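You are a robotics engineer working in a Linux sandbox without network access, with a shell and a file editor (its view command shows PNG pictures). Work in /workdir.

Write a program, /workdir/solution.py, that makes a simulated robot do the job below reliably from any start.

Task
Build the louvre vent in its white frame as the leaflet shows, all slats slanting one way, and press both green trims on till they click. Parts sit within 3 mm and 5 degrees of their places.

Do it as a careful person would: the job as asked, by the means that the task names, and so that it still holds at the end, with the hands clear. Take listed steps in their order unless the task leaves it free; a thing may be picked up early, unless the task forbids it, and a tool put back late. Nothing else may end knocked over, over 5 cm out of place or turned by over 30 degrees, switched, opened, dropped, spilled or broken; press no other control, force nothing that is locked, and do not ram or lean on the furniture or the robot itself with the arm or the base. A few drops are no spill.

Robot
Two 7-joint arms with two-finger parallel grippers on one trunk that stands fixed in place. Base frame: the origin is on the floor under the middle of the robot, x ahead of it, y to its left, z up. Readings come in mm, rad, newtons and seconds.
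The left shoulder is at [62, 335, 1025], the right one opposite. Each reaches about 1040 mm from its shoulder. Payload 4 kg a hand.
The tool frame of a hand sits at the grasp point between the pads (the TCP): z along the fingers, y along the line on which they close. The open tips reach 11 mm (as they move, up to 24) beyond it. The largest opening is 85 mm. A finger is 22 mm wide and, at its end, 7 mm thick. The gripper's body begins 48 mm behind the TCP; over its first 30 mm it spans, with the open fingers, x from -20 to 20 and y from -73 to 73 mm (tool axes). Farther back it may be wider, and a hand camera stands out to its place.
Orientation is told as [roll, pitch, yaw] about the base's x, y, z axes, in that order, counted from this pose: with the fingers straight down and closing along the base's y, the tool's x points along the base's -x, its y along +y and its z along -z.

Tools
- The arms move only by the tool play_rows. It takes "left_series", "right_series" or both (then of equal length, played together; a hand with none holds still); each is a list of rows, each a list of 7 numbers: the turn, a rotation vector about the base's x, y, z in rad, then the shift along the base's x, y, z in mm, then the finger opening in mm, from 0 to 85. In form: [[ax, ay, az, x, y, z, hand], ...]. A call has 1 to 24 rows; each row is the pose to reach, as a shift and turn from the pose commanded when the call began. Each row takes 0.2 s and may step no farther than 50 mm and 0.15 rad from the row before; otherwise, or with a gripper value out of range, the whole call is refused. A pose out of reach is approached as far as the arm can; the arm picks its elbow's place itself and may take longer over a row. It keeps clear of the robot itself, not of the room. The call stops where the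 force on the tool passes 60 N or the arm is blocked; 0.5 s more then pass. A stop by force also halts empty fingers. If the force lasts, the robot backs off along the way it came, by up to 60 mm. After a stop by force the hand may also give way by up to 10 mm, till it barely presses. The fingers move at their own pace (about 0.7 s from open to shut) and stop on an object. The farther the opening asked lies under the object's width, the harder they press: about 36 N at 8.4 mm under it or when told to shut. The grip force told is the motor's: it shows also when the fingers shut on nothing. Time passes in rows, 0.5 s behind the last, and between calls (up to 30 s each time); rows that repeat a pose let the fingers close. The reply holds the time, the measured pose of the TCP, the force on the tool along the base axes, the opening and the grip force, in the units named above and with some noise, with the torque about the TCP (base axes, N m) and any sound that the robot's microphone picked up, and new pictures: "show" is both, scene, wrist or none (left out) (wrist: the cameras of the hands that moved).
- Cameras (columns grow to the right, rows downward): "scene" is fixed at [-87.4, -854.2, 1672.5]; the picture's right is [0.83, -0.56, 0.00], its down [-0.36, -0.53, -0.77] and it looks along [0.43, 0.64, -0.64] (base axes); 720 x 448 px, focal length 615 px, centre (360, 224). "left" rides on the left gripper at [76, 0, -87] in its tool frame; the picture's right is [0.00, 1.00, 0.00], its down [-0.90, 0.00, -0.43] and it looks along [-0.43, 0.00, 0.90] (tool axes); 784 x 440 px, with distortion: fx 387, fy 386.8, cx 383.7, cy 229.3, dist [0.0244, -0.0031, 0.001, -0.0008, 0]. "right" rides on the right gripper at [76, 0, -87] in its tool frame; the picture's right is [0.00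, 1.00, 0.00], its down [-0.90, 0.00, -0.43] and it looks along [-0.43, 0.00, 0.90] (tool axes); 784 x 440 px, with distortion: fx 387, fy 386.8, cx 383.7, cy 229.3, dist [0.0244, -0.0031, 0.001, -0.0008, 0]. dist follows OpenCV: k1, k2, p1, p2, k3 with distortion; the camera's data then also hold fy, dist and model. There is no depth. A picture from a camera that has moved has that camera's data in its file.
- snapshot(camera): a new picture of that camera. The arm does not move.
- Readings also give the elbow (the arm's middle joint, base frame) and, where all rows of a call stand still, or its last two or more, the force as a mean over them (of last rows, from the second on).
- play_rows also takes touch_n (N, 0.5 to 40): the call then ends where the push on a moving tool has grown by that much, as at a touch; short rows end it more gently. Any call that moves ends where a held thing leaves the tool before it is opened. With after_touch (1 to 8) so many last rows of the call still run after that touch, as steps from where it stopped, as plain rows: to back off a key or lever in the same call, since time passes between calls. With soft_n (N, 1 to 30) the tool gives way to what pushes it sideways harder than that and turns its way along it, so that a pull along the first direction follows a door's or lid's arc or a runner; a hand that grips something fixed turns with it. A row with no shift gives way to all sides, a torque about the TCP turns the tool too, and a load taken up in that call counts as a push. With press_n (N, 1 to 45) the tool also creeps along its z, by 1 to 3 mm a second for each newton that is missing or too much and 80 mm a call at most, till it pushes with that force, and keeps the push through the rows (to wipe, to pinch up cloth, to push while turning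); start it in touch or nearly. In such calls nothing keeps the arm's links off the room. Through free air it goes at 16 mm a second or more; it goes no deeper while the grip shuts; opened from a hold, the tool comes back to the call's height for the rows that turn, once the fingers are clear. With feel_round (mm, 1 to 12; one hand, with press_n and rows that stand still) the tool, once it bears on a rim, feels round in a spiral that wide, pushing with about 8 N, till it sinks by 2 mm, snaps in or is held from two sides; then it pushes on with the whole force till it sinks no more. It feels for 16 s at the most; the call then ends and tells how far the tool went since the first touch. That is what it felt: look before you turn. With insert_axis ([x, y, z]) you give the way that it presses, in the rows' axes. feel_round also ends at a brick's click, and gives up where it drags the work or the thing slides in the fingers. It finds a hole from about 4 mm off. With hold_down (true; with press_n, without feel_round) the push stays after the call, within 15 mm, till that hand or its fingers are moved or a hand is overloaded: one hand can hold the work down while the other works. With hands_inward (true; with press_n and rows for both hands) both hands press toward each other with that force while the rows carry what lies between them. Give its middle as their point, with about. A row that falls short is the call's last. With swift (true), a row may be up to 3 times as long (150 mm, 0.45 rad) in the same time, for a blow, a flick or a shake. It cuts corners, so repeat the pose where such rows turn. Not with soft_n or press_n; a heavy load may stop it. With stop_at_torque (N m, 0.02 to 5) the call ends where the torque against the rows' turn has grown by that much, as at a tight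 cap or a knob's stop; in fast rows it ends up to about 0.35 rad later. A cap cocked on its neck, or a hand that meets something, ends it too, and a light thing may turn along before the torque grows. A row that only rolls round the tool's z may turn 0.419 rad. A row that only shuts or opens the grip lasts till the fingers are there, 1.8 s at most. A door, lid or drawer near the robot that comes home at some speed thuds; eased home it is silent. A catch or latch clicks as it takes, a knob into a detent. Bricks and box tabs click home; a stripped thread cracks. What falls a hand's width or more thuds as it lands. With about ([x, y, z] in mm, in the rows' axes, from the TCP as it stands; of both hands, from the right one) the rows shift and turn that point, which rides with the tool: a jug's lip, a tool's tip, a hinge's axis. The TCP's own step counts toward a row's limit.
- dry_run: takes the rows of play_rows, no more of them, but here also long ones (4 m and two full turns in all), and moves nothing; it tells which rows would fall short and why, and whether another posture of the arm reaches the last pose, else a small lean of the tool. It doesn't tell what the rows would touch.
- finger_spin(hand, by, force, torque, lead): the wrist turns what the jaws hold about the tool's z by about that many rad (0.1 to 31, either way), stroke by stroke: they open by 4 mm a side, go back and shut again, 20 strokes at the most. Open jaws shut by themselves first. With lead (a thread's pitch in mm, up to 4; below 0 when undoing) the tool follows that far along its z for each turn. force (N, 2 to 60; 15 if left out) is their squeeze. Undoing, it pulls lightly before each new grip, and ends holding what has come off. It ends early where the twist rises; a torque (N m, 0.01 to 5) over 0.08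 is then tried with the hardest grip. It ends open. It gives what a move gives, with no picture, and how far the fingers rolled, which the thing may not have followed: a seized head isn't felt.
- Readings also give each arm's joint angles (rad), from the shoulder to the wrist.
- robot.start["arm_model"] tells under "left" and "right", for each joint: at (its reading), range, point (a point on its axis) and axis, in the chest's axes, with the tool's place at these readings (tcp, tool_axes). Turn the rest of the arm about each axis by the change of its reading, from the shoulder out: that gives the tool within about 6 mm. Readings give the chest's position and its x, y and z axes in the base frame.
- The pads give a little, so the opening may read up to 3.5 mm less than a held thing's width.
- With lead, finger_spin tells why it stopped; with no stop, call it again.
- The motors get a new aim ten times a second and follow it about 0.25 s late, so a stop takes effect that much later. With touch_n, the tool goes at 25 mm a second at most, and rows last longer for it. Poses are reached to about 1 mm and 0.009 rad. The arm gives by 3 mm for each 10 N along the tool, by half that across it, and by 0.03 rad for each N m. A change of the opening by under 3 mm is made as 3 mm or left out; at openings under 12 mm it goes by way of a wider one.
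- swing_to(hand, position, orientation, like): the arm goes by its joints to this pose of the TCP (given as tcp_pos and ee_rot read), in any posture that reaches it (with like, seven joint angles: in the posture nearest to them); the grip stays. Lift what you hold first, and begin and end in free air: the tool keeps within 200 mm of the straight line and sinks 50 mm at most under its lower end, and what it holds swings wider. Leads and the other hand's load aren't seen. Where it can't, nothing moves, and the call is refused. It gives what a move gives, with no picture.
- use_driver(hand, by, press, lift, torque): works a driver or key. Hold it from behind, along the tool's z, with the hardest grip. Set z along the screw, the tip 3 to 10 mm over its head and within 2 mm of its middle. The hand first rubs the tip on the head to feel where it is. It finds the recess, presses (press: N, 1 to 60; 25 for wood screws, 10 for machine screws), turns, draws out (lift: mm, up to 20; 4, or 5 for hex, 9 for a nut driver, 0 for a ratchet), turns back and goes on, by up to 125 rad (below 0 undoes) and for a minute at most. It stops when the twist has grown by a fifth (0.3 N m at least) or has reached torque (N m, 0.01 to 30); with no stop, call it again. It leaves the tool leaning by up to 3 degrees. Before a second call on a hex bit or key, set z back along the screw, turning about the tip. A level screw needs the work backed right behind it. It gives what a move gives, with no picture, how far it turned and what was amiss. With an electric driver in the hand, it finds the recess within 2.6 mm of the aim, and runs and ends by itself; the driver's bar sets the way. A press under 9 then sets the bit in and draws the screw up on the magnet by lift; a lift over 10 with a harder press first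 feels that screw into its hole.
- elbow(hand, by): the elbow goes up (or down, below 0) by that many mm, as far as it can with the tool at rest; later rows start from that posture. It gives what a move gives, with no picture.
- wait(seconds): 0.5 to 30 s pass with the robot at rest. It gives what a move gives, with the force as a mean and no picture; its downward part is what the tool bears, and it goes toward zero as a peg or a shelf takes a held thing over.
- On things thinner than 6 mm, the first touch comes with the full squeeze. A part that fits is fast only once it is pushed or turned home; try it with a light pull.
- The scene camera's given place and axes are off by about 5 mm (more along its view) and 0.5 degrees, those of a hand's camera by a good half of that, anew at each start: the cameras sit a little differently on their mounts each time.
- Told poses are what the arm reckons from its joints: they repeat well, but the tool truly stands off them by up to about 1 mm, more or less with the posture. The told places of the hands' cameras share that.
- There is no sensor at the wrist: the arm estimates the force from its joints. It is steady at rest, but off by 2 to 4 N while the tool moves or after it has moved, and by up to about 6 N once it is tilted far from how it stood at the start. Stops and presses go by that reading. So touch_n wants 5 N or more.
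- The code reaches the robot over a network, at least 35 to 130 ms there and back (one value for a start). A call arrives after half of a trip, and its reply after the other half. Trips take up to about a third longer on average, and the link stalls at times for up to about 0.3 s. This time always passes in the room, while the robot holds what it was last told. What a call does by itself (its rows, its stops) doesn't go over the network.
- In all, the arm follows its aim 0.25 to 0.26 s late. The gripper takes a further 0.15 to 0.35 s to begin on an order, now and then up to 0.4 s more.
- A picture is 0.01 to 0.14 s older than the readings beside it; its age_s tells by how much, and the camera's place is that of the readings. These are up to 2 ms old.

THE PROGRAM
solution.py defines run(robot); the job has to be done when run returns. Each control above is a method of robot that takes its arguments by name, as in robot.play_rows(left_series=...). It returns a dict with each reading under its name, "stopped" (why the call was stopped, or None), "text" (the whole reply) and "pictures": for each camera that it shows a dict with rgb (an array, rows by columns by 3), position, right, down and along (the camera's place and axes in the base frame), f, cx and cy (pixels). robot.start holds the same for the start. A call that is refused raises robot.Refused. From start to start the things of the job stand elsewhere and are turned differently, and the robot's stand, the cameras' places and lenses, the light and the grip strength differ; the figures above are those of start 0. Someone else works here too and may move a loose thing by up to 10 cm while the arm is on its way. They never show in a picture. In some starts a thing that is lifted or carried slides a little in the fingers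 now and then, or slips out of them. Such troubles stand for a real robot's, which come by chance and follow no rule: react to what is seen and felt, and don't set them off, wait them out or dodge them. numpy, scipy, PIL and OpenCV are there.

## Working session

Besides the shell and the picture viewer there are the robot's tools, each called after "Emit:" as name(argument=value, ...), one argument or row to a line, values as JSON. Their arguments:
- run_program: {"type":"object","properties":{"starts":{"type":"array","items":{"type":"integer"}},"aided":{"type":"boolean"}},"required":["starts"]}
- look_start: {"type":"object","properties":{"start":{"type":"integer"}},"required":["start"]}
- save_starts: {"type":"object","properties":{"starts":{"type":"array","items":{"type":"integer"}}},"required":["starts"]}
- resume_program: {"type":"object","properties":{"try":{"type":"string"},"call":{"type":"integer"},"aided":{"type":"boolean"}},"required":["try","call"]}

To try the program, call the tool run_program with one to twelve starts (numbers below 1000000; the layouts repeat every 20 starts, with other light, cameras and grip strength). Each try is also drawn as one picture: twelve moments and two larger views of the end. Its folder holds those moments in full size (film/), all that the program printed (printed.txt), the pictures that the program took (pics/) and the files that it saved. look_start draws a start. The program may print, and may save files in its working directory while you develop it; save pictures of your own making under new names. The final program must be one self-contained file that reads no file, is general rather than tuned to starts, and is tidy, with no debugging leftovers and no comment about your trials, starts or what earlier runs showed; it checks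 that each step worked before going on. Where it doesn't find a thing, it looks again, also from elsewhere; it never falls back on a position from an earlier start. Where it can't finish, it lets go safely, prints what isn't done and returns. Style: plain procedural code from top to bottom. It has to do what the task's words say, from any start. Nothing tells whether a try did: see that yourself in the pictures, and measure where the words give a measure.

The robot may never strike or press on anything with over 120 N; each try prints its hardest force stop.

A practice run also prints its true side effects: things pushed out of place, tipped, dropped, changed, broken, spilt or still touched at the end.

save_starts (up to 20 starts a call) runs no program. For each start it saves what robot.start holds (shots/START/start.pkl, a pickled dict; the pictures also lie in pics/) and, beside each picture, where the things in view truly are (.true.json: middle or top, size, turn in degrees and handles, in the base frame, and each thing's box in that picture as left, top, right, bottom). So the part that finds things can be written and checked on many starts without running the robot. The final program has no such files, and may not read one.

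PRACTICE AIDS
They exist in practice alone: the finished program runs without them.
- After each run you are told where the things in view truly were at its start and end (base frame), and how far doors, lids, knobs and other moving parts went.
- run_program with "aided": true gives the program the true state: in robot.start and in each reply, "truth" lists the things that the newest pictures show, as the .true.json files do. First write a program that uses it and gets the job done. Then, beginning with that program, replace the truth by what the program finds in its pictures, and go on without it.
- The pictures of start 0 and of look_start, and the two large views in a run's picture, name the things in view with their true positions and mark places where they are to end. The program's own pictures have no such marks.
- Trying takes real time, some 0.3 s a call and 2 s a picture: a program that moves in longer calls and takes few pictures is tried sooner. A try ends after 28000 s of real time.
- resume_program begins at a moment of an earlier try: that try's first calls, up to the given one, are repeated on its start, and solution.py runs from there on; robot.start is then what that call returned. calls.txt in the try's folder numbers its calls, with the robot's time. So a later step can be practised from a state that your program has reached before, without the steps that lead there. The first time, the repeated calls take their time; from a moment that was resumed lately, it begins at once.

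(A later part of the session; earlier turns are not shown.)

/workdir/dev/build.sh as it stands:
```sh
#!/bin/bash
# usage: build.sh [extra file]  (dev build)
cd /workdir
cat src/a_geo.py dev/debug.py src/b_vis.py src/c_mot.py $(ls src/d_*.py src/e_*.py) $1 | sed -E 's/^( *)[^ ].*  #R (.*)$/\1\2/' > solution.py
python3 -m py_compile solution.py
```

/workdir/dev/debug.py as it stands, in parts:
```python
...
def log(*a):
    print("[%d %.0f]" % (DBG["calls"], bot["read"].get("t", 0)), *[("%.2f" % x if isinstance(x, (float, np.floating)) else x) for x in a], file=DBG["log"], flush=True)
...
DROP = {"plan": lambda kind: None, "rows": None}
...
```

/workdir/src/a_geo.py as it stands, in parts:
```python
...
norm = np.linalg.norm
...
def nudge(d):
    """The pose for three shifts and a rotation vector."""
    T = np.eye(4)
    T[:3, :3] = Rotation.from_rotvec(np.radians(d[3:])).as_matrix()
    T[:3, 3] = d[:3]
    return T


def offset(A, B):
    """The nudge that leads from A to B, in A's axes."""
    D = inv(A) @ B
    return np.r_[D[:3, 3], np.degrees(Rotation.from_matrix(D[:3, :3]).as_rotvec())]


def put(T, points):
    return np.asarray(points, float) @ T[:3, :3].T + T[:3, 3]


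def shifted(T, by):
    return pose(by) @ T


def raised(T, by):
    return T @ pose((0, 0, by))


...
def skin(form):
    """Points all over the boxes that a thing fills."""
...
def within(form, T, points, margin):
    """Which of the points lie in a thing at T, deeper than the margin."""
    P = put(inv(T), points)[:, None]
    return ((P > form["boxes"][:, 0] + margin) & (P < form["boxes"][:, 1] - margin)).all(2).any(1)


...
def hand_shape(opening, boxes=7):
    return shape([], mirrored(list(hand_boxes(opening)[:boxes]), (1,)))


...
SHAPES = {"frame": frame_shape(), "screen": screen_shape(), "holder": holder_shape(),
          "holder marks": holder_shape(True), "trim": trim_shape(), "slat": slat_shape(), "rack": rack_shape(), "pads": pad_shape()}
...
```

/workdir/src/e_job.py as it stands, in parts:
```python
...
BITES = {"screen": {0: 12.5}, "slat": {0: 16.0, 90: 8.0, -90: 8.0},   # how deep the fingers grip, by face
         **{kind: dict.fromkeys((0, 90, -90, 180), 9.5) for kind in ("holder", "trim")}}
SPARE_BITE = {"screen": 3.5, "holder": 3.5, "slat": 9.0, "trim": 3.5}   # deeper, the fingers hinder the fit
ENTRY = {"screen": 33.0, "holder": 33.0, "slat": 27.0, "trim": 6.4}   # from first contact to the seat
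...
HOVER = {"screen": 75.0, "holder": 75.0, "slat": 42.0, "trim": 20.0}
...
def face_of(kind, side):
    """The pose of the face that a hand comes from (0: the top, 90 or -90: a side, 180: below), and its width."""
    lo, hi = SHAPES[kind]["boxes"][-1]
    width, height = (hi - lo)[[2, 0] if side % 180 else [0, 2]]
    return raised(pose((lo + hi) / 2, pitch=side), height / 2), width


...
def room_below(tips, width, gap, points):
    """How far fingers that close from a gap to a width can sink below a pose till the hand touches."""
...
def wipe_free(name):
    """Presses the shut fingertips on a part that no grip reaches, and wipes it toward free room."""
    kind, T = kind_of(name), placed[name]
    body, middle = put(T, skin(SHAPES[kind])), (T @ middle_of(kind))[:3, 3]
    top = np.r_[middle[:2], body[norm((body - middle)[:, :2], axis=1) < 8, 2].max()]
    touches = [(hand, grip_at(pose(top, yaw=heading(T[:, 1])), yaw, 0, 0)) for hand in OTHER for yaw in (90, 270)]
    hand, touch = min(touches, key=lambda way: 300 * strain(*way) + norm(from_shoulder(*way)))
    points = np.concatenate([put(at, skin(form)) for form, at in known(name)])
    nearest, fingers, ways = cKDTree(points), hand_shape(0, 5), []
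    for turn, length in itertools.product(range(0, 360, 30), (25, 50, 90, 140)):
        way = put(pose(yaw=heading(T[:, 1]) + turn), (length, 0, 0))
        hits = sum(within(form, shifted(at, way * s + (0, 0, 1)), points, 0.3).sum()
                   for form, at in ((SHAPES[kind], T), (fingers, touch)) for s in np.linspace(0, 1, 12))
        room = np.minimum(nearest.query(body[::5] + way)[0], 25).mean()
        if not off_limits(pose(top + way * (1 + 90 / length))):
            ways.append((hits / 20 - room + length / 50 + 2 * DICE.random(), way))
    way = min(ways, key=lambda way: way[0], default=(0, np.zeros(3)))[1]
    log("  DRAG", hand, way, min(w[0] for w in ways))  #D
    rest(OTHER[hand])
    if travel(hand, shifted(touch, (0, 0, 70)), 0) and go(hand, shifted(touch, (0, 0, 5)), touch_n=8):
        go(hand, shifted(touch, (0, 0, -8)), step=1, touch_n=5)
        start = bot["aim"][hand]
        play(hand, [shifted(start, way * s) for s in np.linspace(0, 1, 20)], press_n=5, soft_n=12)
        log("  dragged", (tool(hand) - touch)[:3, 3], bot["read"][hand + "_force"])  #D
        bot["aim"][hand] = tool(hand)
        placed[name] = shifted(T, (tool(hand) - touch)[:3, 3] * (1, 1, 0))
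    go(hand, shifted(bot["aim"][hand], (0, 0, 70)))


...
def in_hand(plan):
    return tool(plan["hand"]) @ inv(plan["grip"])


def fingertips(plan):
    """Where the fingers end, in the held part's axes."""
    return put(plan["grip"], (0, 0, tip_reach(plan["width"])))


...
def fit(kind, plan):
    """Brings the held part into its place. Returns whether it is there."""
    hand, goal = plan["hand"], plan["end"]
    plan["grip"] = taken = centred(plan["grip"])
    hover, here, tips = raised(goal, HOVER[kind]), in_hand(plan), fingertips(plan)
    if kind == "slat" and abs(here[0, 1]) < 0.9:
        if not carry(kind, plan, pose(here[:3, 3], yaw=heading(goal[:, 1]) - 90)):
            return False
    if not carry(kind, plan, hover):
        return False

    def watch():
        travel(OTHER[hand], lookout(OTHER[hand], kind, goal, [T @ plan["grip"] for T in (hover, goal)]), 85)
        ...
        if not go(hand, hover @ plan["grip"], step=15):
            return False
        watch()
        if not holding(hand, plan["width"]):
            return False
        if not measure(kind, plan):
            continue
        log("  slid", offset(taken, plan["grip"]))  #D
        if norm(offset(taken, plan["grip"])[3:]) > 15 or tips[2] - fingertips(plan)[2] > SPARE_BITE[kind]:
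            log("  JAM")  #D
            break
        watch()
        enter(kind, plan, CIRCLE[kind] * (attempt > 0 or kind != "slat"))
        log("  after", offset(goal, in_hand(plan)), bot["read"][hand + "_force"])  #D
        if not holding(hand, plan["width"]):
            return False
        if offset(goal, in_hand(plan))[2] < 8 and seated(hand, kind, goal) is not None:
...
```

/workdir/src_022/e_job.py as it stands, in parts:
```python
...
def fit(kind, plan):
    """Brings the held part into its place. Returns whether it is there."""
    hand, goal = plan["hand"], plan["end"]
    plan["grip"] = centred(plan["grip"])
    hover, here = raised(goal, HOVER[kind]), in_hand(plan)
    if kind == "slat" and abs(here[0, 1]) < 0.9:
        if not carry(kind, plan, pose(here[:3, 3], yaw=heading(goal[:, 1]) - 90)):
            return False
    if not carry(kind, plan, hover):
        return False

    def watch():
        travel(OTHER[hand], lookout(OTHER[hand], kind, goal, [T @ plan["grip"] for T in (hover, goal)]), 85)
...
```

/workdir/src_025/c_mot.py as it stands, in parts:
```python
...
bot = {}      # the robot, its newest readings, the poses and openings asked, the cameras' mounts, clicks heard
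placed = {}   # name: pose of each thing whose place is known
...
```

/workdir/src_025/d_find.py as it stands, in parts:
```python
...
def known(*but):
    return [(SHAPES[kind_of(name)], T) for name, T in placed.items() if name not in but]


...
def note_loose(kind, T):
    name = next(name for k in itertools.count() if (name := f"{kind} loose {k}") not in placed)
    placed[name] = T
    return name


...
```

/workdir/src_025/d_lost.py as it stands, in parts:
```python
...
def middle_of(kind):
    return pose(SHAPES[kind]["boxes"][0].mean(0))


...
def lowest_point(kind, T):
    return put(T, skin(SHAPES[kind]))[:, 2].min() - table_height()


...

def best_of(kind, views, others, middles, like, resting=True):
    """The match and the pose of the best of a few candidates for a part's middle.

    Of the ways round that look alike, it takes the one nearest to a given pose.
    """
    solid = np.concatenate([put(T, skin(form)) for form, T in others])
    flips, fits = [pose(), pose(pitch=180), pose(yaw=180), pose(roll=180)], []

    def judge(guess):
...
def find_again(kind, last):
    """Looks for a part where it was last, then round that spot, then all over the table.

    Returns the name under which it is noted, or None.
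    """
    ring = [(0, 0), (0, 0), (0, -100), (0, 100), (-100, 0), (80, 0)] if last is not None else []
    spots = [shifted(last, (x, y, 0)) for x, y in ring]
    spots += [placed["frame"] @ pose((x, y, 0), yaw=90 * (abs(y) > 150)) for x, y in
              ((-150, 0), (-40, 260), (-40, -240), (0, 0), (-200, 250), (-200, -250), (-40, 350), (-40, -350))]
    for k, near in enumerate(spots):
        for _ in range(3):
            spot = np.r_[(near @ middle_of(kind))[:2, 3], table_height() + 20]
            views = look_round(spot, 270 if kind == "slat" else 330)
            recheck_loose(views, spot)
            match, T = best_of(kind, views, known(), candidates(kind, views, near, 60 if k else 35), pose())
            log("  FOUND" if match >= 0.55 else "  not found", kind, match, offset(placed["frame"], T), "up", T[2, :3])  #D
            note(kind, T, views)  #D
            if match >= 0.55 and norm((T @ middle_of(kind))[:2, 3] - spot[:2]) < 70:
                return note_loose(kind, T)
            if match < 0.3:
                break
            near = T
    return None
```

Emit:
run_program(
  starts=[48,49,50,51,52,53,54,55,56,57,58,59],
)

```text
start 48: the program ran to its end; ended at 673 s after 347 calls; force stops 0; side effects: none; picture: runs/030_start48/film.png
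truly, at the start (base frame, mm): insect screen middle [424.0, 282.0, 749.0], turned -6.0 degrees; slat holder middle [289.0, -59.0, 762.0], turned 101.0 degrees; slat holder middle [362.0, -25.0, 762.0], turned 89.0 degrees; louvre slat middle [349.0, -332.0, 769.0], turned 0.0 degrees; louvre slat middle [383.0, -332.0, 769.0], turned 0.0 degrees; louvre slat middle [417.0, -332.0, 769.0], turned 0.0 degrees; louvre slat middle [451.0, -332.0, 769.0], turned 0.0 degrees; louvre slat middle [485.0, -332.0, 769.0], turned 0.0 degrees; louvre slat middle [519.0, -332.0, 769.0], turned 0.0 degrees; louvre slat middle [553.0, -332.0, 769.0], turned 0.0 degrees; louvre slat middle [587.0, -332.0, 769.0], turned 0.0 degrees; cover trim middle [447.0, 185.0, 746.0], turned -2.0 degrees; cover trim middle [575.0, -230.0, 746.0], turned 2.0 degrees; louvre frame middle [508.0, -30.0, 775.0], turned -90.0 degrees; louvre leaflet middle [761.0, 55.0, 873.0], turned -96.0 degrees
truly, at the end (base frame, mm): insect screen middle [507.0, -30.0, 752.0], turned -90.0 degrees; slat holder middle [453.0, -29.0, 765.0], turned -90.0 degrees; slat holder middle [563.0, -29.0, 765.0], turned -90.0 degrees; louvre slat middle [508.0, 82.0, 782.0], turned 90.0 degrees; louvre slat middle [507.0, 50.0, 782.0], turned 90.0 degrees; louvre slat middle [508.0, 18.0, 782.0], turned 90.0 degrees; louvre slat middle [507.0, -14.0, 782.0], turned 90.0 degrees; louvre slat middle [508.0, -46.0, 782.0], turned 90.0 degrees; louvre slat middle [508.0, -78.0, 782.0], turned 90.0 degrees; louvre slat middle [508.0, -110.0, 782.0], turned 90.0 degrees; louvre slat middle [508.0, -142.0, 782.0], turned 90.0 degrees; cover trim middle [453.0, -30.0, 809.0], turned -90.0 degrees; cover trim middle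 [562.0, -30.0, 809.0], turned -90.0 degrees; louvre frame middle [508.0, -30.0, 775.0], turned -90.0 degrees
The vent is built.

start 49: the program ran to its end; ended at 681 s after 344 calls; force stops 0; side effects: none; picture: runs/030_start49/film.png
truly, at the start (base frame, mm): insect screen middle [551.0, 267.0, 749.0], turned -10.0 degrees; slat holder middle [330.0, -40.0, 762.0], turned 94.0 degrees; slat holder middle [385.0, -41.0, 762.0], turned -87.0 degrees; louvre slat middle [349.0, -332.0, 769.0], turned 0.0 degrees; louvre slat middle [383.0, -332.0, 769.0], turned 0.0 degrees; louvre slat middle [417.0, -332.0, 769.0], turned 0.0 degrees; louvre slat middle [451.0, -332.0, 769.0], turned 0.0 degrees; louvre slat middle [485.0, -332.0, 769.0], turned 0.0 degrees; louvre slat middle [519.0, -332.0, 769.0], turned 0.0 degrees; louvre slat middle [553.0, -332.0, 769.0], turned 0.0 degrees; louvre slat middle [587.0, -332.0, 769.0], turned 0.0 degrees; cover trim middle [468.0, 172.0, 746.0], turned 0.0 degrees; cover trim middle [432.0, -241.0, 746.0], turned -1.0 degrees; louvre frame middle [508.0, -30.0, 775.0], turned -90.0 degrees; louvre leaflet middle [745.0, -63.0, 873.0], turned -90.0 degrees
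truly, at the end (base frame, mm): insect screen middle [509.0, -31.0, 752.0], turned -90.0 degrees; slat holder middle [454.0, -30.0, 765.0], turned -90.0 degrees; slat holder middle [563.0, -30.0, 765.0], turned -90.0 degrees; louvre slat middle [509.0, 82.0, 782.0], turned 90.0 degrees; louvre slat middle [509.0, 50.0, 782.0], turned 90.0 degrees; louvre slat middle [509.0, 18.0, 782.0], turned 90.0 degrees; louvre slat middle [509.0, -14.0, 782.0], turned 90.0 degrees; louvre slat middle [508.0, -46.0, 782.0], turned 90.0 degrees; louvre slat middle [509.0, -78.0, 782.0], turned 90.0 degrees; louvre slat middle [509.0, -110.0, 782.0], turned 90.0 degrees; louvre slat middle [509.0, -142.0, 782.0], turned 90.0 degrees; cover trim middle [563.0, -30.0, 809.0], turned 90.0 degrees; cover trim middle [454.0, -30.0, 809.0], turned 90.0 degrees; louvre leaflet middle [745.0, -63.0, 873.0], turned -90.0 degrees; louvre frame middle [509.0, -30.0, 775.0], turned -90.0 degrees
The vent is built.

start 50: the program ran to its end; ended at 778 s after 388 calls; force stops 0; side effects: none; picture: runs/030_start50/film.png
truly, at the start (base frame, mm): insect screen middle [544.0, 292.0, 749.0], turned 8.0 degrees; slat holder middle [403.0, -27.0, 762.0], turned -90.0 degrees; slat holder middle [443.0, -34.0, 762.0], turned -91.0 degrees; louvre slat middle [399.0, -332.0, 769.0], turned 0.0 degrees; louvre slat middle [433.0, -332.0, 769.0], turned 0.0 degrees; louvre slat middle [467.0, -332.0, 769.0], turned 0.0 degrees; louvre slat middle [501.0, -332.0, 769.0], turned 0.0 degrees; louvre slat middle [535.0, -332.0, 769.0], turned 0.0 degrees; louvre slat middle [569.0, -332.0, 769.0], turned 0.0 degrees; louvre slat middle [603.0, -332.0, 769.0], turned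 0.0 degrees; louvre slat middle [637.0, -332.0, 769.0], turned 0.0 degrees; cover trim middle [530.0, 200.0, 746.0], turned 0.0 degrees; cover trim middle [488.0, -240.0, 746.0], turned 0.0 degrees; louvre frame middle [558.0, -30.0, 775.0], turned -90.0 degrees
truly, at the end (base frame, mm): insect screen middle [558.0, -30.0, 752.0], turned -90.0 degrees; slat holder middle [503.0, -29.0, 765.0], turned -90.0 degrees; slat holder middle [614.0, -29.0, 765.0], turned -90.0 degrees; louvre slat middle [558.0, 82.0, 782.0], turned 90.0 degrees; louvre slat middle [559.0, 50.0, 782.0], turned 90.0 degrees; louvre slat middle [558.0, 18.0, 782.0], turned 90.0 degrees; louvre slat middle [558.0, -14.0, 782.0], turned 90.0 degrees; louvre slat middle [559.0, -46.0, 782.0], turned 90.0 degrees; louvre slat middle [559.0, -78.0, 782.0], turned 90.0 degrees; louvre slat middle [559.0, -110.0, 782.0], turned 90.0 degrees; louvre slat middle [559.0, -142.0, 782.0], turned 90.0 degrees; cover trim middle [613.0, -29.0, 809.0], turned 90.0 degrees; cover trim middle [504.0, -30.0, 809.0], turned -90.0 degrees; louvre frame middle [558.0, -30.0, 775.0], turned -90.0 degrees; louvre leaflet middle [798.0, -93.0, 873.0], turned -90.0 degrees
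The vent is built.

start 51: the program ran to its end; ended at 764 s after 365 calls; force stops 0; side effects: none; picture: runs/030_start51/film.png
truly, at the start (base frame, mm): insect screen middle [498.0, 333.0, 749.0], turned -8.0 degrees; slat holder middle [405.0, 41.0, 762.0], turned -97.0 degrees; slat holder middle [484.0, 27.0, 762.0], turned -82.0 degrees; louvre slat middle [449.0, -282.0, 769.0], turned 0.0 degrees; louvre slat middle [483.0, -282.0, 769.0], turned 0.0 degrees; louvre slat middle [517.0, -282.0, 769.0], turned 0.0 degrees; louvre slat middle [551.0, -282.0, 769.0], turned 0.0 degrees; louvre slat middle [585.0, -282.0, 769.0], turned 0.0 degrees; louvre slat middle [619.0, -282.0, 769.0], turned 0.0 degrees; louvre slat middle [653.0, -282.0, 769.0], turned 0.0 degrees; louvre slat middle [687.0, -282.0, 769.0], turned 0.0 degrees; cover trim middle [541.0, 225.0, 746.0], turned -1.0 degrees; cover trim middle [541.0, -170.0, 746.0], turned -1.0 degrees; louvre frame middle [608.0, 20.0, 775.0], turned -90.0 degrees
truly, at the end (base frame, mm): insect screen middle [608.0, 19.0, 752.0], turned 90.0 degrees; slat holder middle [552.0, 20.0, 765.0], turned -90.0 degrees; slat holder middle [663.0, 21.0, 765.0], turned -90.0 degrees; louvre slat middle [608.0, 132.0, 782.0], turned 90.0 degrees; louvre slat middle [608.0, 100.0, 782.0], turned 90.0 degrees; louvre slat middle [608.0, 68.0, 782.0], turned 90.0 degrees; louvre slat middle [609.0, 36.0, 782.0], turned 90.0 degrees; louvre slat middle [608.0, 4.0, 782.0], turned 90.0 degrees; louvre slat middle [608.0, -28.0, 782.0], turned 90.0 degrees; louvre slat middle [608.0, -60.0, 782.0], turned 90.0 degrees; louvre slat middle [609.0, -92.0, 782.0], turned 90.0 degrees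; cover trim middle [553.0, 20.0, 809.0], turned 90.0 degrees; cover trim middle [662.0, 20.0, 809.0], turned -90.0 degrees
The vent is built.

start 52: the program ran to its end; ended at 701 s after 355 calls; force stops 0; side effects: none; picture: runs/030_start52/film.png
truly, at the start (base frame, mm): insect screen middle [606.0, 236.0, 749.0], turned 2.0 degrees; slat holder middle [418.0, -83.0, 762.0], turned -94.0 degrees; slat holder middle [494.0, -89.0, 762.0], turned -92.0 degrees; louvre slat middle [449.0, -382.0, 769.0], turned 0.0 degrees; louvre slat middle [483.0, -382.0, 769.0], turned 0.0 degrees; louvre slat middle [517.0, -382.0, 769.0], turned 0.0 degrees; louvre slat middle [551.0, -382.0, 769.0], turned 0.0 degrees; louvre slat middle [585.0, -382.0, 769.0], turned 0.0 degrees; louvre slat middle [619.0, -382.0, 769.0], turned 0.0 degrees; louvre slat middle [653.0, -382.0, 769.0], turned 0.0 degrees; louvre slat middle [687.0, -382.0, 769.0], turned 0.0 degrees; cover trim middle [573.0, 124.0, 746.0], turned -2.0 degrees; cover trim middle [577.0, -284.0, 746.0], turned -1.0 degrees; louvre frame middle [608.0, -80.0, 775.0], turned -90.0 degrees
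truly, at the end (base frame, mm): insect screen middle [610.0, -80.0, 752.0], turned 90.0 degrees; slat holder middle [554.0, -79.0, 765.0], turned -90.0 degrees; slat holder middle [665.0, -79.0, 765.0], turned -90.0 degrees; louvre slat middle [610.0, 33.0, 782.0], turned 90.0 degrees; louvre slat middle [609.0, 1.0, 782.0], turned 90.0 degrees; louvre slat middle [609.0, -31.0, 782.0], turned 90.0 degrees; louvre slat middle [610.0, -63.0, 782.0], turned 90.0 degrees; louvre slat middle [610.0, -95.0, 782.0], turned 90.0 degrees; louvre slat middle [610.0, -127.0, 782.0], turned 90.0 degrees; louvre slat middle [609.0, -159.0, 782.0], turned 90.0 degrees; louvre slat middle [610.0, -191.0, 782.0], turned 90.0 degrees; cover trim middle [554.0, -80.0, 809.0], turned -90.0 degrees; cover trim middle [663.0, -79.0, 809.0], turned -90.0 degrees; louvre frame middle [609.0, -79.0, 775.0], turned -90.0 degrees
The vent is built.

start 53: the program ran to its end; ended at 747 s after 363 calls; force stops 0; side effects: none; picture: runs/030_start53/film.png
truly, at the start (base frame, mm): insect screen middle [475.0, 287.0, 749.0], turned -7.0 degrees; slat holder middle [349.0, -39.0, 762.0], turned -82.0 degrees; slat holder middle [423.0, -24.0, 762.0], turned -91.0 degrees; louvre slat middle [399.0, -332.0, 769.0], turned 0.0 degrees; louvre slat middle [433.0, -332.0, 769.0], turned 0.0 degrees; louvre slat middle [467.0, -332.0, 769.0], turned 0.0 degrees; louvre slat middle [501.0, -332.0, 769.0], turned 0.0 degrees; louvre slat middle [535.0, -332.0, 769.0], turned 0.0 degrees; louvre slat middle [569.0, -332.0, 769.0], turned 0.0 degrees; louvre slat middle [603.0, -332.0, 769.0], turned 0.0 degrees; louvre slat middle [637.0, -332.0, 769.0], turned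 0.0 degrees; cover trim middle [565.0, 174.0, 746.0], turned -6.0 degrees; cover trim middle [490.0, -242.0, 746.0], turned 0.0 degrees; louvre frame middle [558.0, -30.0, 775.0], turned -90.0 degrees; louvre leaflet middle [849.0, 43.0, 873.0], turned -86.0 degrees
truly, at the end (base frame, mm): insect screen middle [558.0, -31.0, 752.0], turned -90.0 degrees; slat holder middle [504.0, -29.0, 765.0], turned -90.0 degrees; slat holder middle [615.0, -29.0, 765.0], turned -90.0 degrees; louvre slat middle [559.0, 82.0, 782.0], turned 90.0 degrees; louvre slat middle [559.0, 50.0, 782.0], turned 90.0 degrees; louvre slat middle [559.0, 18.0, 782.0], turned 90.0 degrees; louvre slat middle [560.0, -14.0, 782.0], turned 90.0 degrees; louvre slat middle [559.0, -46.0, 782.0], turned 90.0 degrees; louvre slat middle [559.0, -78.0, 782.0], turned 90.0 degrees; louvre slat middle [559.0, -110.0, 782.0], turned 90.0 degrees; louvre slat middle [559.0, -142.0, 782.0], turned 90.0 degrees; cover trim middle [613.0, -30.0, 809.0], turned 90.0 degrees; cover trim middle [504.0, -30.0, 809.0], turned -90.0 degrees; louvre frame middle [559.0, -30.0, 775.0], turned -90.0 degrees
The vent is built.

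start 54: the program ran to its end; ended at 1516 s after 605 calls; force stops 0; side effects: none; picture: runs/030_start54/film.png
truly, at the start (base frame, mm): insect screen middle [488.0, 414.0, 749.0], turned 3.0 degrees; slat holder middle [316.0, 131.0, 762.0], turned -92.0 degrees; slat holder middle [403.0, 153.0, 762.0], turned -91.0 degrees; louvre slat middle [349.0, -182.0, 769.0], turned 0.0 degrees; louvre slat middle [383.0, -182.0, 769.0], turned 0.0 degrees; louvre slat middle [417.0, -182.0, 769.0], turned 0.0 degrees; louvre slat middle [451.0, -182.0, 769.0], turned 0.0 degrees; louvre slat middle [485.0, -182.0, 769.0], turned 0.0 degrees; louvre slat middle [519.0, -182.0, 769.0], turned 0.0 degrees; louvre slat middle [553.0, -182.0, 769.0], turned 0.0 degrees; louvre slat middle [587.0, -182.0, 769.0], turned 0.0 degrees; cover trim middle [468.0, 332.0, 746.0], turned -1.0 degrees; cover trim middle [517.0, -72.0, 746.0], turned -1.0 degrees; louvre frame middle [508.0, 120.0, 775.0], turned -90.0 degrees; louvre leaflet middle [788.0, 205.0, 873.0], turned -93.0 degrees
truly, at the end (base frame, mm): insect screen middle [508.0, 120.0, 752.0], turned 90.0 degrees; slat holder middle [453.0, 120.0, 765.0], turned -89.0 degrees; slat holder middle [564.0, 121.0, 765.0], turned -90.0 degrees; louvre slat middle [507.0, 232.0, 782.0], turned 90.0 degrees; louvre slat middle [508.0, 200.0, 782.0], turned 90.0 degrees; louvre slat middle [507.0, 168.0, 782.0], turned 90.0 degrees; louvre slat middle [508.0, 136.0, 782.0], turned 90.0 degrees; louvre slat middle [508.0, 104.0, 782.0], turned 90.0 degrees; louvre slat middle [508.0, 72.0, 782.0], turned 90.0 degrees; louvre slat middle [510.0, 8.0, 782.0], turned 90.0 degrees; louvre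 slat middle [509.0, 40.0, 782.0], turned 90.0 degrees; cover trim middle [453.0, 120.0, 809.0], turned 90.0 degrees; cover trim middle [562.0, 121.0, 809.0], turned 90.0 degrees; louvre leaflet middle [788.0, 205.0, 873.0], turned -93.0 degrees; louvre frame middle [508.0, 120.0, 775.0], turned -90.0 degrees
The vent is built.

start 55: the program ran to its end; ended at 652 s after 341 calls; force stops 0; side effects: none; picture: runs/030_start55/film.png
truly, at the start (base frame, mm): insect screen middle [484.0, 335.0, 749.0], turned -172.0 degrees; slat holder middle [329.0, 100.0, 762.0], turned -94.0 degrees; slat holder middle [447.0, -1.0, 762.0], turned -90.0 degrees; louvre slat middle [399.0, -282.0, 769.0], turned 0.0 degrees; louvre slat middle [433.0, -282.0, 769.0], turned 0.0 degrees; louvre slat middle [467.0, -282.0, 769.0], turned 0.0 degrees; louvre slat middle [501.0, -282.0, 769.0], turned 0.0 degrees; louvre slat middle [535.0, -282.0, 769.0], turned 0.0 degrees; louvre slat middle [569.0, -282.0, 769.0], turned 0.0 degrees; louvre slat middle [603.0, -282.0, 769.0], turned 0.0 degrees; louvre slat middle [637.0, -282.0, 769.0], turned 0.0 degrees; cover trim middle [534.0, 225.0, 746.0], turned 0.0 degrees; cover trim middle [539.0, -175.0, 746.0], turned 0.0 degrees; louvre frame middle [558.0, 20.0, 775.0], turned -90.0 degrees; louvre leaflet middle [834.0, -39.0, 873.0], turned -93.0 degrees
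truly, at the end (base frame, mm): insect screen middle [558.0, 20.0, 752.0], turned -90.0 degrees; slat holder middle [503.0, 21.0, 765.0], turned -90.0 degrees; slat holder middle [613.0, 21.0, 765.0], turned -90.0 degrees; louvre slat middle [558.0, 132.0, 782.0], turned 90.0 degrees; louvre slat middle [557.0, 100.0, 782.0], turned 90.0 degrees; louvre slat middle [557.0, 68.0, 782.0], turned 90.0 degrees; louvre slat middle [558.0, 36.0, 782.0], turned 90.0 degrees; louvre slat middle [557.0, 4.0, 782.0], turned 90.0 degrees; louvre slat middle [558.0, -28.0, 782.0], turned 90.0 degrees; louvre slat middle [557.0, -60.0, 782.0], turned 90.0 degrees; louvre slat middle [557.0, -92.0, 782.0], turned 90.0 degrees; cover trim middle [503.0, 20.0, 809.0], turned 90.0 degrees; cover trim middle [612.0, 21.0, 809.0], turned -90.0 degrees
The vent is built.

start 56: the program ran to its end; ended at 803 s after 392 calls; force stops 0; side effects: none; picture: runs/030_start56/film.png
truly, at the start (base frame, mm): insect screen middle [566.0, 213.0, 749.0], turned -1.0 degrees; slat holder middle [487.0, -66.0, 762.0], turned -86.0 degrees; slat holder middle [547.0, -50.0, 762.0], turned -87.0 degrees; louvre slat middle [499.0, -382.0, 769.0], turned 0.0 degrees; louvre slat middle [533.0, -382.0, 769.0], turned 0.0 degrees; louvre slat middle [567.0, -382.0, 769.0], turned 0.0 degrees; louvre slat middle [601.0, -382.0, 769.0], turned 0.0 degrees; louvre slat middle [635.0, -382.0, 769.0], turned 0.0 degrees; louvre slat middle [669.0, -382.0, 769.0], turned 0.0 degrees; louvre slat middle [703.0, -382.0, 769.0], turned 0.0 degrees; louvre slat middle [737.0, -382.0, 769.0], turned 0.0 degrees; cover trim middle [607.0, 132.0, 746.0], turned 2.0 degrees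; cover trim middle [597.0, -282.0, 746.0], turned 2.0 degrees; louvre frame middle [658.0, -80.0, 775.0], turned -90.0 degrees
truly, at the end (base frame, mm): insect screen middle [658.0, -80.0, 752.0], turned 90.0 degrees; slat holder middle [603.0, -79.0, 765.0], turned -90.0 degrees; slat holder middle [714.0, -79.0, 765.0], turned -90.0 degrees; louvre slat middle [659.0, 32.0, 782.0], turned 90.0 degrees; louvre slat middle [658.0, 0.0, 782.0], turned 90.0 degrees; louvre slat middle [658.0, -32.0, 782.0], turned 90.0 degrees; louvre slat middle [659.0, -64.0, 782.0], turned 90.0 degrees; louvre slat middle [659.0, -96.0, 782.0], turned 90.0 degrees; louvre slat middle [659.0, -128.0, 782.0], turned 90.0 degrees; louvre slat middle [659.0, -160.0, 782.0], turned 90.0 degrees; louvre slat middle [659.0, -192.0, 782.0], turned 90.0 degrees; cover trim middle [604.0, -80.0, 809.0], turned 90.0 degrees; cover trim middle [713.0, -80.0, 809.0], turned -90.0 degrees; louvre frame middle [658.0, -80.0, 775.0], turned -90.0 degrees
The vent is built.

start 57: the program ran to its end; ended at 682 s after 342 calls; force stops 0; side effects: none; picture: runs/030_start57/film.png
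truly, at the start (base frame, mm): insect screen middle [473.0, 371.0, 749.0], turned -2.0 degrees; slat holder middle [260.0, 80.0, 762.0], turned -78.0 degrees; slat holder middle [348.0, 53.0, 762.0], turned -91.0 degrees; louvre slat middle [299.0, -232.0, 769.0], turned 0.0 degrees; louvre slat middle [333.0, -232.0, 769.0], turned 0.0 degrees; louvre slat middle [367.0, -232.0, 769.0], turned 0.0 degrees; louvre slat middle [401.0, -232.0, 769.0], turned 0.0 degrees; louvre slat middle [435.0, -232.0, 769.0], turned 0.0 degrees; louvre slat middle [469.0, -232.0, 769.0], turned 0.0 degrees; louvre slat middle [503.0, -232.0, 769.0], turned 0.0 degrees; louvre slat middle [537.0, -232.0, 769.0], turned 0.0 degrees; cover trim middle [380.0, 279.0, 746.0], turned 3.0 degrees; cover trim middle [481.0, -132.0, 746.0], turned -177.0 degrees; louvre frame middle [458.0, 70.0, 775.0], turned -90.0 degrees; louvre leaflet middle [777.0, 117.0, 873.0], turned -88.0 degrees
truly, at the end (base frame, mm): insect screen middle [459.0, 69.0, 752.0], turned 90.0 degrees; slat holder middle [404.0, 70.0, 765.0], turned -90.0 degrees; slat holder middle [514.0, 70.0, 765.0], turned -90.0 degrees; louvre slat middle [459.0, 182.0, 782.0], turned 90.0 degrees; louvre slat middle [458.0, 150.0, 782.0], turned 90.0 degrees; louvre slat middle [459.0, 118.0, 782.0], turned 90.0 degrees; louvre slat middle [459.0, 86.0, 782.0], turned 90.0 degrees; louvre slat middle [458.0, 54.0, 782.0], turned 90.0 degrees; louvre slat middle [459.0, 22.0, 782.0], turned 90.0 degrees; louvre slat middle [459.0, -10.0, 782.0], turned 90.0 degrees; louvre slat middle [459.0, -42.0, 782.0], turned 90.0 degrees; cover trim middle [404.0, 70.0, 809.0], turned -90.0 degrees; cover trim middle [513.0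, 69.0, 809.0], turned -90.0 degrees; louvre leaflet middle [777.0, 117.0, 873.0], turned -88.0 degrees; louvre frame middle [458.0, 70.0, 775.0], turned -90.0 degrees
The vent is built.

start 58: the program ran to its end; ended at 666 s after 345 calls; force stops 0; side effects: none; picture: runs/030_start58/film.png
truly, at the start (base frame, mm): insect screen middle [537.0, 339.0, 749.0], turned -11.0 degrees; slat holder middle [401.0, 16.0, 762.0], turned -88.0 degrees; slat holder middle [322.0, 22.0, 762.0], turned 91.0 degrees; louvre slat middle [399.0, -282.0, 769.0], turned 0.0 degrees; louvre slat middle [433.0, -282.0, 769.0], turned 0.0 degrees; louvre slat middle [467.0, -282.0, 769.0], turned 0.0 degrees; louvre slat middle [501.0, -282.0, 769.0], turned 0.0 degrees; louvre slat middle [535.0, -282.0, 769.0], turned 0.0 degrees; louvre slat middle [569.0, -282.0, 769.0], turned 0.0 degrees; louvre slat middle [603.0, -282.0, 769.0], turned 0.0 degrees; louvre slat middle [637.0, -282.0, 769.0], turned 0.0 degrees; cover trim middle [475.0, 223.0, 746.0], turned -3.0 degrees; cover trim middle [519.0, -186.0, 746.0], turned 1.0 degrees; louvre frame middle [558.0, 20.0, 775.0], turned -90.0 degrees; louvre leaflet middle [833.0, 8.0, 873.0], turned -102.0 degrees
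truly, at the end (base frame, mm): insect screen middle [558.0, 20.0, 752.0], turned 90.0 degrees; slat holder middle [613.0, 21.0, 765.0], turned -90.0 degrees; slat holder middle [503.0, 21.0, 765.0], turned -90.0 degrees; louvre slat middle [559.0, 132.0, 782.0], turned 90.0 degrees; louvre slat middle [559.0, 100.0, 782.0], turned 90.0 degrees; louvre slat middle [559.0, 68.0, 782.0], turned 90.0 degrees; louvre slat middle [559.0, 36.0, 782.0], turned 90.0 degrees; louvre slat middle [558.0, 4.0, 782.0], turned 90.0 degrees; louvre slat middle [559.0, -28.0, 782.0], turned 90.0 degrees; louvre slat middle [559.0, -60.0, 782.0], turned 90.0 degrees; louvre slat middle [560.0, -92.0, 782.0], turned 90.0 degrees; cover trim middle [504.0, 20.0, 809.0], turned 90.0 degrees; cover trim middle [613.0, 20.0, 809.0], turned -90.0 degrees
The vent is built.

start 59: the program ran to its end; ended at 666 s after 344 calls; force stops 0; side effects: none; picture: runs/030_start59/film.png
truly, at the start (base frame, mm): insect screen middle [487.0, 221.0, 749.0], turned -8.0 degrees; slat holder middle [399.0, -113.0, 762.0], turned 91.0 degrees; slat holder middle [449.0, -78.0, 762.0], turned -91.0 degrees; louvre slat middle [399.0, -382.0, 769.0], turned 0.0 degrees; louvre slat middle [433.0, -382.0, 769.0], turned 0.0 degrees; louvre slat middle [467.0, -382.0, 769.0], turned 0.0 degrees; louvre slat middle [501.0, -382.0, 769.0], turned 0.0 degrees; louvre slat middle [535.0, -382.0, 769.0], turned 0.0 degrees; louvre slat middle [569.0, -382.0, 769.0], turned 0.0 degrees; louvre slat middle [603.0, -382.0, 769.0], turned 0.0 degrees; louvre slat middle [637.0, -382.0, 769.0], turned 0.0 degrees; cover trim middle [516.0, 119.0, 746.0], turned 4.0 degrees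; cover trim middle [518.0, -282.0, 746.0], turned 0.0 degrees; louvre frame middle [558.0, -80.0, 775.0], turned -90.0 degrees
truly, at the end (base frame, mm): insect screen middle [558.0, -81.0, 752.0], turned -90.0 degrees; slat holder middle [504.0, -80.0, 765.0], turned -90.0 degrees; slat holder middle [613.0, -80.0, 765.0], turned -90.0 degrees; louvre slat middle [559.0, 31.0, 782.0], turned 90.0 degrees; louvre slat middle [559.0, -1.0, 782.0], turned 90.0 degrees; louvre slat middle [559.0, -33.0, 782.0], turned 90.0 degrees; louvre slat middle [558.0, -65.0, 782.0], turned 90.0 degrees; louvre slat middle [559.0, -97.0, 782.0], turned 90.0 degrees; louvre slat middle [559.0, -129.0, 782.0], turned 90.0 degrees; louvre slat middle [559.0, -161.0, 782.0], turned 90.0 degrees; louvre slat middle [559.0, -193.0, 782.0], turned 90.0 degrees; cover trim middle [613.0, -81.0, 809.0], turned -90.0 degrees; cover trim middle [504.0, -81.0, 809.0], turned -90.0 degrees; louvre frame middle [558.0, -81.0, 775.0], turned -90.0 degrees; louvre leaflet middle [829.0, -115.0, 873.0], turned -98.0 degrees
The vent is built.
```

```bash
cd /workdir && dev/ev 030 14
```

```text
== 030_start48 The vent is built. 
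== 030_start49 The vent is built. 
== 030_start50 The vent is built. 
[122 261] LOST slat [-125.32 -301.34 91.68 0.04 -0.04 0.12]
[133 279] FOUND slat 0.80 [-125.39 -304.82 8.1 -0.22 0.06 0.31] up [-0. -0. 1.]
[232 485] LOST slat [ 10.72 -301.19 92.82 0.04 -0.21 0.17]
[243 502] FOUND slat 0.85 [ 10.99 -302.68 8.27 0.01 -0.36 0.55] up [0.01 0. 1. ]
== 030_start51 The vent is built. 
[297 584] FOUND trim 0.91 [ 19.58 -228.79 -0.21 -0.47 -0.65 -86.86] up [0.01 0. 1. ]
[305 624] FOUND trim 0.89 [ 19.7 -228.7 -0.31 -0.26 -0.21 -86.79] up [ 0.01 -0. 1. ]
== 030_start52 The vent is built. 
[24 69] FOUND screen 0.97 [-50.76 280.74 0.32 -0.12 -0.39 -87.6 ] up [0.01 0. 1. ]
== 030_start53 The vent is built. 
[294 590] LOST trim [ 29.31 107.77 92.18 -0.23 0.19 128.92]
[304 608] FOUND trim 0.91 [ 23.52 136.05 67.66 3.84 -3.44 -60.71] up [0.02 0.08 1. ]
== 030_start54 The vent is built. 
[231 464] LOST slat [ 15.91 -157.47 91.29 17.29 -17.44 89.12]
[242 484] FOUND slat 0.80 [ -3.26 -205.84 0.25 65.32 -68.74 67.18] up [1. 0.01 0.04]
[242 484] plan slat loose 0 None
[244 517] UNTWIST right [0.625, 0.504, 1.056, 1.442, -0.436, 1.445, -1.14]
[254 535] LOST slat [ 80.67 -301.76 84.56 -0.03 -0.21 0.04]
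[265 551] FOUND slat 0.81 [ 79.38 -296.6 8.65 -0.09 -0.55 0.12] up [ 0.01 -0. 1. ]
[286 612] plan slat loose 0 None
[286 612] plan slat loose 0 None
[286 612] DRAG right [-24.95 1.6 0. ] -12.46
[303 671] FOUND slat 0.81 [ -30.68 -246.18 -1.16 -64.23 67.89 67.16] up [-1. -0.02 0.06]
[303 671] plan slat loose 0 None
[303 671] plan slat loose 0 None
[303 671] DRAG right [24.93 -1.82 0. ] -12.20
[318 728] FOUND slat 0.86 [ -9.95 -246.81 -3.78 -61.66 65.2 69.9 ] up [-0.99 -0. 0.13]
== 030_start55 The vent is built. 
== 030_start56 The vent is built. 
[24 75] JAM
[26 80] lay down [-92.03 292.74 0.22 -0.14 0.06 88.46]
[40 107] FOUND screen 0.95 [-89.24 292.69 0.44 -0.55 0.44 88.83] up [-0.01 -0. 1. ]
[352 708] LOST trim [-50.11 210.5 77.63 -0.02 -0.4 -88.26]
[362 724] FOUND trim 0.97 [-50.05 211.84 -0.5 -0.05 -0.05 -90.14] up [ 0. -0. 1.]
== 030_start57 The vent is built. 
== 030_start58 The vent is built. 
== 030_start59 The vent is built. 
```

```bash
cd /workdir && dev/lg 030_start54 "^.286 612.   plan" "anchor\|refine\|fallen\|bred\|still there\|held\|seated\|before\|after\|slid" | sed 's/  */ /g' | cut -c1-125 | head -75; dev/lg 030_start56 "STEP screen" | head -14
```

```text
[286 612] plan slat loose 0 None
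[286 612] plan slat loose 0 None
[286 612] DRAG right [-24.95 1.6 0. ] -12.46
[292 652] reply play_rows ["stopped in row 11 (right hand): TOUCH"]
[293 657] dragged [-22.92 1.78 -0.02] [2.8, -0.5, 5.4]
[303 671] FOUND slat 0.81 [ -30.68 -246.18 -1.16 -64.23 67.89 67.16] up [-1. -0.02 0.06]
[303 671] plan slat loose 0 None
[303 671] plan slat loose 0 None
[303 671] DRAG right [24.93 -1.82 0. ] -12.20
[307 709] reply play_rows ["stopped in row 7 (right hand): TOUCH"]
[308 713] dragged [23.91 -1.47 0.89] [-1.6, 2.5, 6.6]
[318 728] FOUND slat 0.86 [ -9.95 -246.81 -3.78 -61.66 65.2 69.9 ] up [-0.99 -0. 0.13]
[318 728] plan slat loose 0 None
[318 728] plan slat loose 0 None
[318 728] DRAG right [-49.91 2.97 0. ] -11.76
[323 772] reply play_rows ["stopped in row 9 (right hand): TOUCH"]
[324 777] dragged [-47.44 3.31 1.7 ] [2.3, 2.1, 5.6]
[335 797] FOUND slat 0.78 [ -57.44 -243.02 0.87 -67.2 71.02 65.45] up [-1. -0.01 -0.01]
[335 797] plan slat loose 0 None
[335 797] plan slat loose 0 None
[335 797] DRAG right [49.88 -3.52 0. ] -10.97
[340 841] reply play_rows ["stopped in row 10 (right hand): TOUCH"]
[341 846] dragged [49.08 -3.2 0.71] [-1.9, 2.4, 5.8]
[352 866] FOUND slat 0.86 [ -10.47 -247.62 -1.18 -64.12 67.62 67.91] up [-1. -0.01 0.07]
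[352 866] plan slat loose 0 None
[352 866] plan slat loose 0 None
[352 866] DRAG right [-139.71 9.05 0. ] -14.78
[357 910] reply play_rows ["stopped in row 10 (right hand): TOUCH"]
[358 914] dragged [-138.53 9.6 0.83] [3.8, 2.7, 6.1]
[370 937] FOUND slat 0.85 [-149.07 -237.48 1.1 -66.06 69.16 67.37] up [-1. -0.01 0.03]
[370 937] plan slat loose 0 11.56 left side -90 [48.5 0. 0. 12. 1.74 1.74 -3.17]
[370 937] plan slat loose 0 13.99 left side -90 [48.5 0. 0. 12. 1.74 1.74 -3.17]
[375 964] near look slat loose 0 0.73 [ 1.3 -1.76 0.23 0.38 0.07 0.06]
[380 972] reply play_rows ["stopped in row 12 (left hand): TOUCH"]
[380 972] at grip [ 0.21 -0.82 0.71 0.07 0.29 -0.12] [0.8, -2.3, 1.9]
[382 975] gap 0.00 28.00 [-0.6, -3.1, 9.6]
[384 978] SHORT left [-0.76 -2. -4.92 0.06 -0.29 0.11]
[396 1001] FOUND slat 0.84 [-146.5 -213.5 0.9 -60.27 72.34 62.09] up [-1. -0. 0.03]
[396 1001] plan slat loose 0 15.42 right side -90 [ 32.33 0. 0. 12. 1.84 1.84 169.37]
[396 1001] plan slat loose 0 16.77 right side -90 [ 32.33 0. 0. 12. 1.84 1.84 169.37]
[400 1036] near look slat loose 0 0.84 [ 1.09 -1.68 0.99 0.29 0.05 -0.03]
[405 1044] reply play_rows ["stopped in row 12 (right hand): TOUCH"]
[405 1044] at grip [ 0.39 -0.21 1.09 -0.02 -0.08 -0.15] [2.6, 1.7, 1.4]
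[407 1047] gap 0.00 28.00 [0.3, 0.7, 4.4]
[418 1066] MOVED trim loose 0 0.97 [-12.4 1.17 0.22 0.02 0.01 -11.08]
[418 1066] FOUND slat 0.73 [-138.04 -181.19 -0.04 54.99 -75.44 57.33] up [ 1. -0.01 0.03]
[418 1066] plan slat loose 0 13.31 left side 90 [-32.33 0. 0. 12. 0.83 0.83 162.57]
[418 1066] plan slat loose 0 15.57 left side 90 [ 32.33 0. 0. 6. 0.8 0.8 162.57]
[422 1104] near look slat loose 0 1.00 [-2.47 0.81 -0.84 -0.04 -0.02 -0. ]
[427 1112] reply play_rows ["stopped in row 9 (left hand): TOUCH"]
[427 1112] at grip [-0.02 0.17 -1.89 -0.14 -0.17 -0.1 ] [-0.5, 0.1, 1.5]
[429 1115] gap 41.60 37.50 [0.4, -0.6, 2.6]
[429 1115] way out [ 0 5 435 388 20 25]
[431 1121] LOST slat [-109.69 -143.42 116.41 47.19 -55.91 71.2 ]
[442 1142] FOUND slat 0.74 [-125.78 -210.51 5.6 -52.72 -73.18 -65.51] up [0.99 0.09 0.11]
[442 1142] plan slat loose 0 8.90 left side 90 [48.5 0. 0. 12. 2.93 2.93 13.12]
[442 1142] plan slat loose 0 10.44 left side 90 [-24.25 0. -4. 12. 3.57 3.57 12.94]
[447 1178] near look slat loose 0 0.79 [-1.68 2.09 -0.77 0.29 0.02 0. ]
[452 1187] reply play_rows ["stopped in row 13 (left hand): TOUCH"]
[452 1187] at grip [-0.29 0.13 0.27 0.1 0.13 0.07] [0.3, -1.9, 1.6]
[454 1190] gap 42.00 37.40 [0.0, -1.5, 4.9]
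[454 1190] way out [ 4 5 247 309 795 25]
[461 1210] in giver 0.81 [ 1.12 -1.16 0.38 -0.02 7.65 1.56]
[465 1223] CLOSE arms 61.10 hands 4.90
[465 1223] at grip [ 0.52 -0.2 -0.12 0.03 0.2 -0.22] [1.8, -0.6, 0.7]
[466 1224] CLOSE arms 61.44 hands 4.89
[467 1225] CLOSE arms 61.59 hands 4.74
[467 1225] gap 2.90 32.60 [2.6, 0.0, 0.6]
[468 1227] CLOSE arms 60.86 hands 5.22
[483 1258] UNTWIST right [0.705, 0.599, 1.281, 1.44, -0.572, 1.522, -1.016]
[500 1278] cpu 428.15 real 1382.07
[500 1278] STEP trim far
[500 1278] plan trim loose 0 2.71 left side 0 [ 0. 0. 0. 12. 11.97 9.5 161.99]
[500 1278] plan trim loose 0 2.71 left side 0 [ 0. 0. 0. 12. 11.97 9.5 161.99]
[503 1285] near look trim loose 0 0.98 [ 0.31 1.33 -0.8 -0.04 -0. -0.22]
[10 31] STEP screen
[10 31]   plan screen loose 0 6.50 left side 0 [  0.    10.     9.    12.     9.04   7.54 177.75]
[10 31]   plan screen loose 0 6.50 left side 0 [  0.    10.     9.    12.     9.04   7.54 177.75]
[12 54]   near look screen loose 0 0.88 [-0.08  0.02 -0.52 -0.01 -0.01 -0.03]
[16 59]   at grip [-0.53 -0.04  0.04  0.01 -0.12  0.15] [0.9, 1.1, 1.6]
[18 63]   gap 12.90 33.60 [-1.4, 1.7, 6.2]
[24 75]   held screen 0.70 0.55 0.52 [ 0.17 -0.54 -0.44  0.24 -0.35 -0.33] [ 0.32 -0.26  0.27  0.01 -0.2  -0.06] [0.13 0.66 0.39]
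[24 75]   held screen 2.50 0.68 0.67 [ 0.29  2.13  3.78  0.03 -0.31 -0.38] [ 0.08  0.55  0.2   0.13 -0.08 -0.04] [0.11 0.66 0.28]
[24 75]   held screen 7 0.69 0.68 [ 0.3   2.6   3.89  0.14 -0.32 -0.39] [ 0.08  0.44  0.17  0.12 -0.08 -0.04] [0.11 0.66 0.28]
[24 75]   slid [ 3.23  0.37  3.46 -0.47  0.2  -0.28]
[24 75]   JAM
[26 80]   lay down [-92.03 292.74   0.22  -0.14   0.06  88.46]
[29 89]    reply play_rows ["stopped in row 21 (left hand): TOUCH"]
[40 107]   FOUND screen 0.95 [-89.24 292.69   0.44  -0.55   0.44  88.83] up [-0.01 -0.    1.  ]
```

```bash
cd /workdir && python3 - <<'E'
from dev.ed import *
sub(l,'''def best_of(kind''','''def levelled(kind, T):
    """A part's pose, made level if the part lies on the bare table."""
    up, middle = np.eye(3)[np.abs(T[2, :3]).argmax()] * np.sign(T[2, :3]), (T @ middle_of(kind))[:3, 3]
    turn = Rotation.align_vectors([[0, 0, 1]], [T[:3, :3] @ up])[0].as_rotvec(degrees=True)
    U = nudge(np.r_[middle, turn]) @ shifted(T, -middle)
    U = shifted(U, (0, 0, -lowest_point(kind, U)))
    change = norm(put(U, SHAPES[kind]["points"]) - put(T, SHAPES[kind]["points"]), axis=1).max()
    propped = any(within(SHAPES[kind], T, put(at, skin(form)), -2).any() for form, at in known())
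    return U if change < (2.5 if propped else 7) else T


def best_of(kind''')
sub(l,'return note_loose(kind, T)','return note_loose(kind, levelled(kind, T))')
sub(e,'''SPARE_BITE = {"screen": 3.5, "holder": 3.5, "slat": 9.0, "trim": 3.5}   # deeper, the fingers hinder the fit''',
'''LOWEST_GRIP = {"screen": 2.0, "holder": 31.0, "slat": 17.0, "trim": -1.0}   # lower, the fingertips hinder the fit''')
sub(e,'''    hover, here, tips = raised(goal, HOVER[kind]), in_hand(plan), fingertips(plan)''','''    hover, here = raised(goal, HOVER[kind]), in_hand(plan)''')
sub(e,'''or tips[2] - fingertips(plan)[2] > SPARE_BITE[kind]:''','''or fingertips(plan)[2] < LOWEST_GRIP[kind]:''')
sub(e,'''    nearest, fingers, ways = cKDTree(points), hand_shape(0, 5), []
''','''    face, width = max((face_of(kind, side) for side in BITES[kind]), key=lambda face: (T @ face[0])[2, 2])
    nearest, fingers, ways = cKDTree(points), hand_shape(0, 5), []
''')
sub(e,'''        room = np.minimum(nearest.query(body[::5] + way)[0], 25).mean()
''','''        room = np.minimum(nearest.query(body[::5] + way)[0], 25).mean()
        room += 15 * (room_below(levelled(kind, shifted(T, way)) @ face, width, width + 12, points) > 0.8)
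''')
E
python3 - <<'E'
from dev.off import *
bot['read']={'chest position':[0,0,1024.6]}
f=L('runs/030_start54/c_slat_8.pkl'); placed.update(f['placed']); print(list(placed))
F=placed['frame']
for o in ([-3.26,-205.84,0.25,65.32,-68.74,67.18],[-9.95,-246.81,-3.78,-61.66,65.2,69.9],[-146.5,-213.5,0.9,-60.27,72.34,62.09],[-125.78,-210.51,5.6,-52.72,-73.18,-65.51],[11,-302.68,8.27,0,-0.36,0.55]):
    p=placed.pop('slat loose 0',None)
    T=F@nudge(np.array(o)); U=levelled('slat',T); print(U[2,:3],offset(F,U),lowest_point('slat',U))
E
```

```text
['frame', 'trim loose 0', 'trim loose 1', 'rack', 'screen', 'holder far', 'holder near', 'slat 1', 'slat 2', 'slat 3', 'slat 4', 'slat 5', 'slat 6', 'slat loose 0', 'slat 7']
[ 1. -0. -0.] [  -3.25 -205.82    1.5    66.63  -70.94   66.63] 0.0
[-0.99 -0.    0.13] [  -9.95 -246.81   -3.78  -61.66   65.2    69.9 ] -5.3934547956616825
[-1. -0.  0.] [-146.5  -213.51    1.5   -61.44   73.96   61.44] 0.0
[0.99 0.09 0.11] [-125.78 -210.51    5.6   -52.72  -73.18  -65.51] -1.1441090340695155
[ 0.01 -0.    1.  ] [  11.   -302.68    8.27    0.     -0.36    0.55] 8.258750942770916
```

```bash
cd /workdir && python3 - <<'E'
from dev.ed import *
sub(l,'return U if change < (2.5 if propped else 7) else T','return U if change + min(0, lowest_point(kind, T)) < (2.5 if propped else 7) else T')
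E
cat > dev/x_inj.py <<'E'

_rng = {}
def _plan(kind):
    if "r" not in _rng:
        r = _rng["r"] = np.random.default_rng(int(bot["robot"].start["pictures"]["left"]["rgb"].sum()) + SEED)
        _rng["n"] = {}
        _rng["when"] = {"screen": [r.choice([1, 9], p=[0.25, 0.75])], "holder": [r.integers(1, 5)], "slat": [r.integers(1, 5), r.integers(6, 10)], "trim": [r.integers(1, 5)]}
        log("DROP PLAN", _rng["when"])
    _rng["n"][kind] = _rng["n"].get(kind, 0) + 1
    if _rng["n"][kind] in _rng["when"][kind]:
        rows = int(_rng["r"].integers(3, 36 if kind == "slat" else 20)); log("drop at", rows)
        return rows
DROP["plan"] = _plan
SEED = 5
E
dev/build.sh dev/x_inj.py
```

```text
(no output)
```

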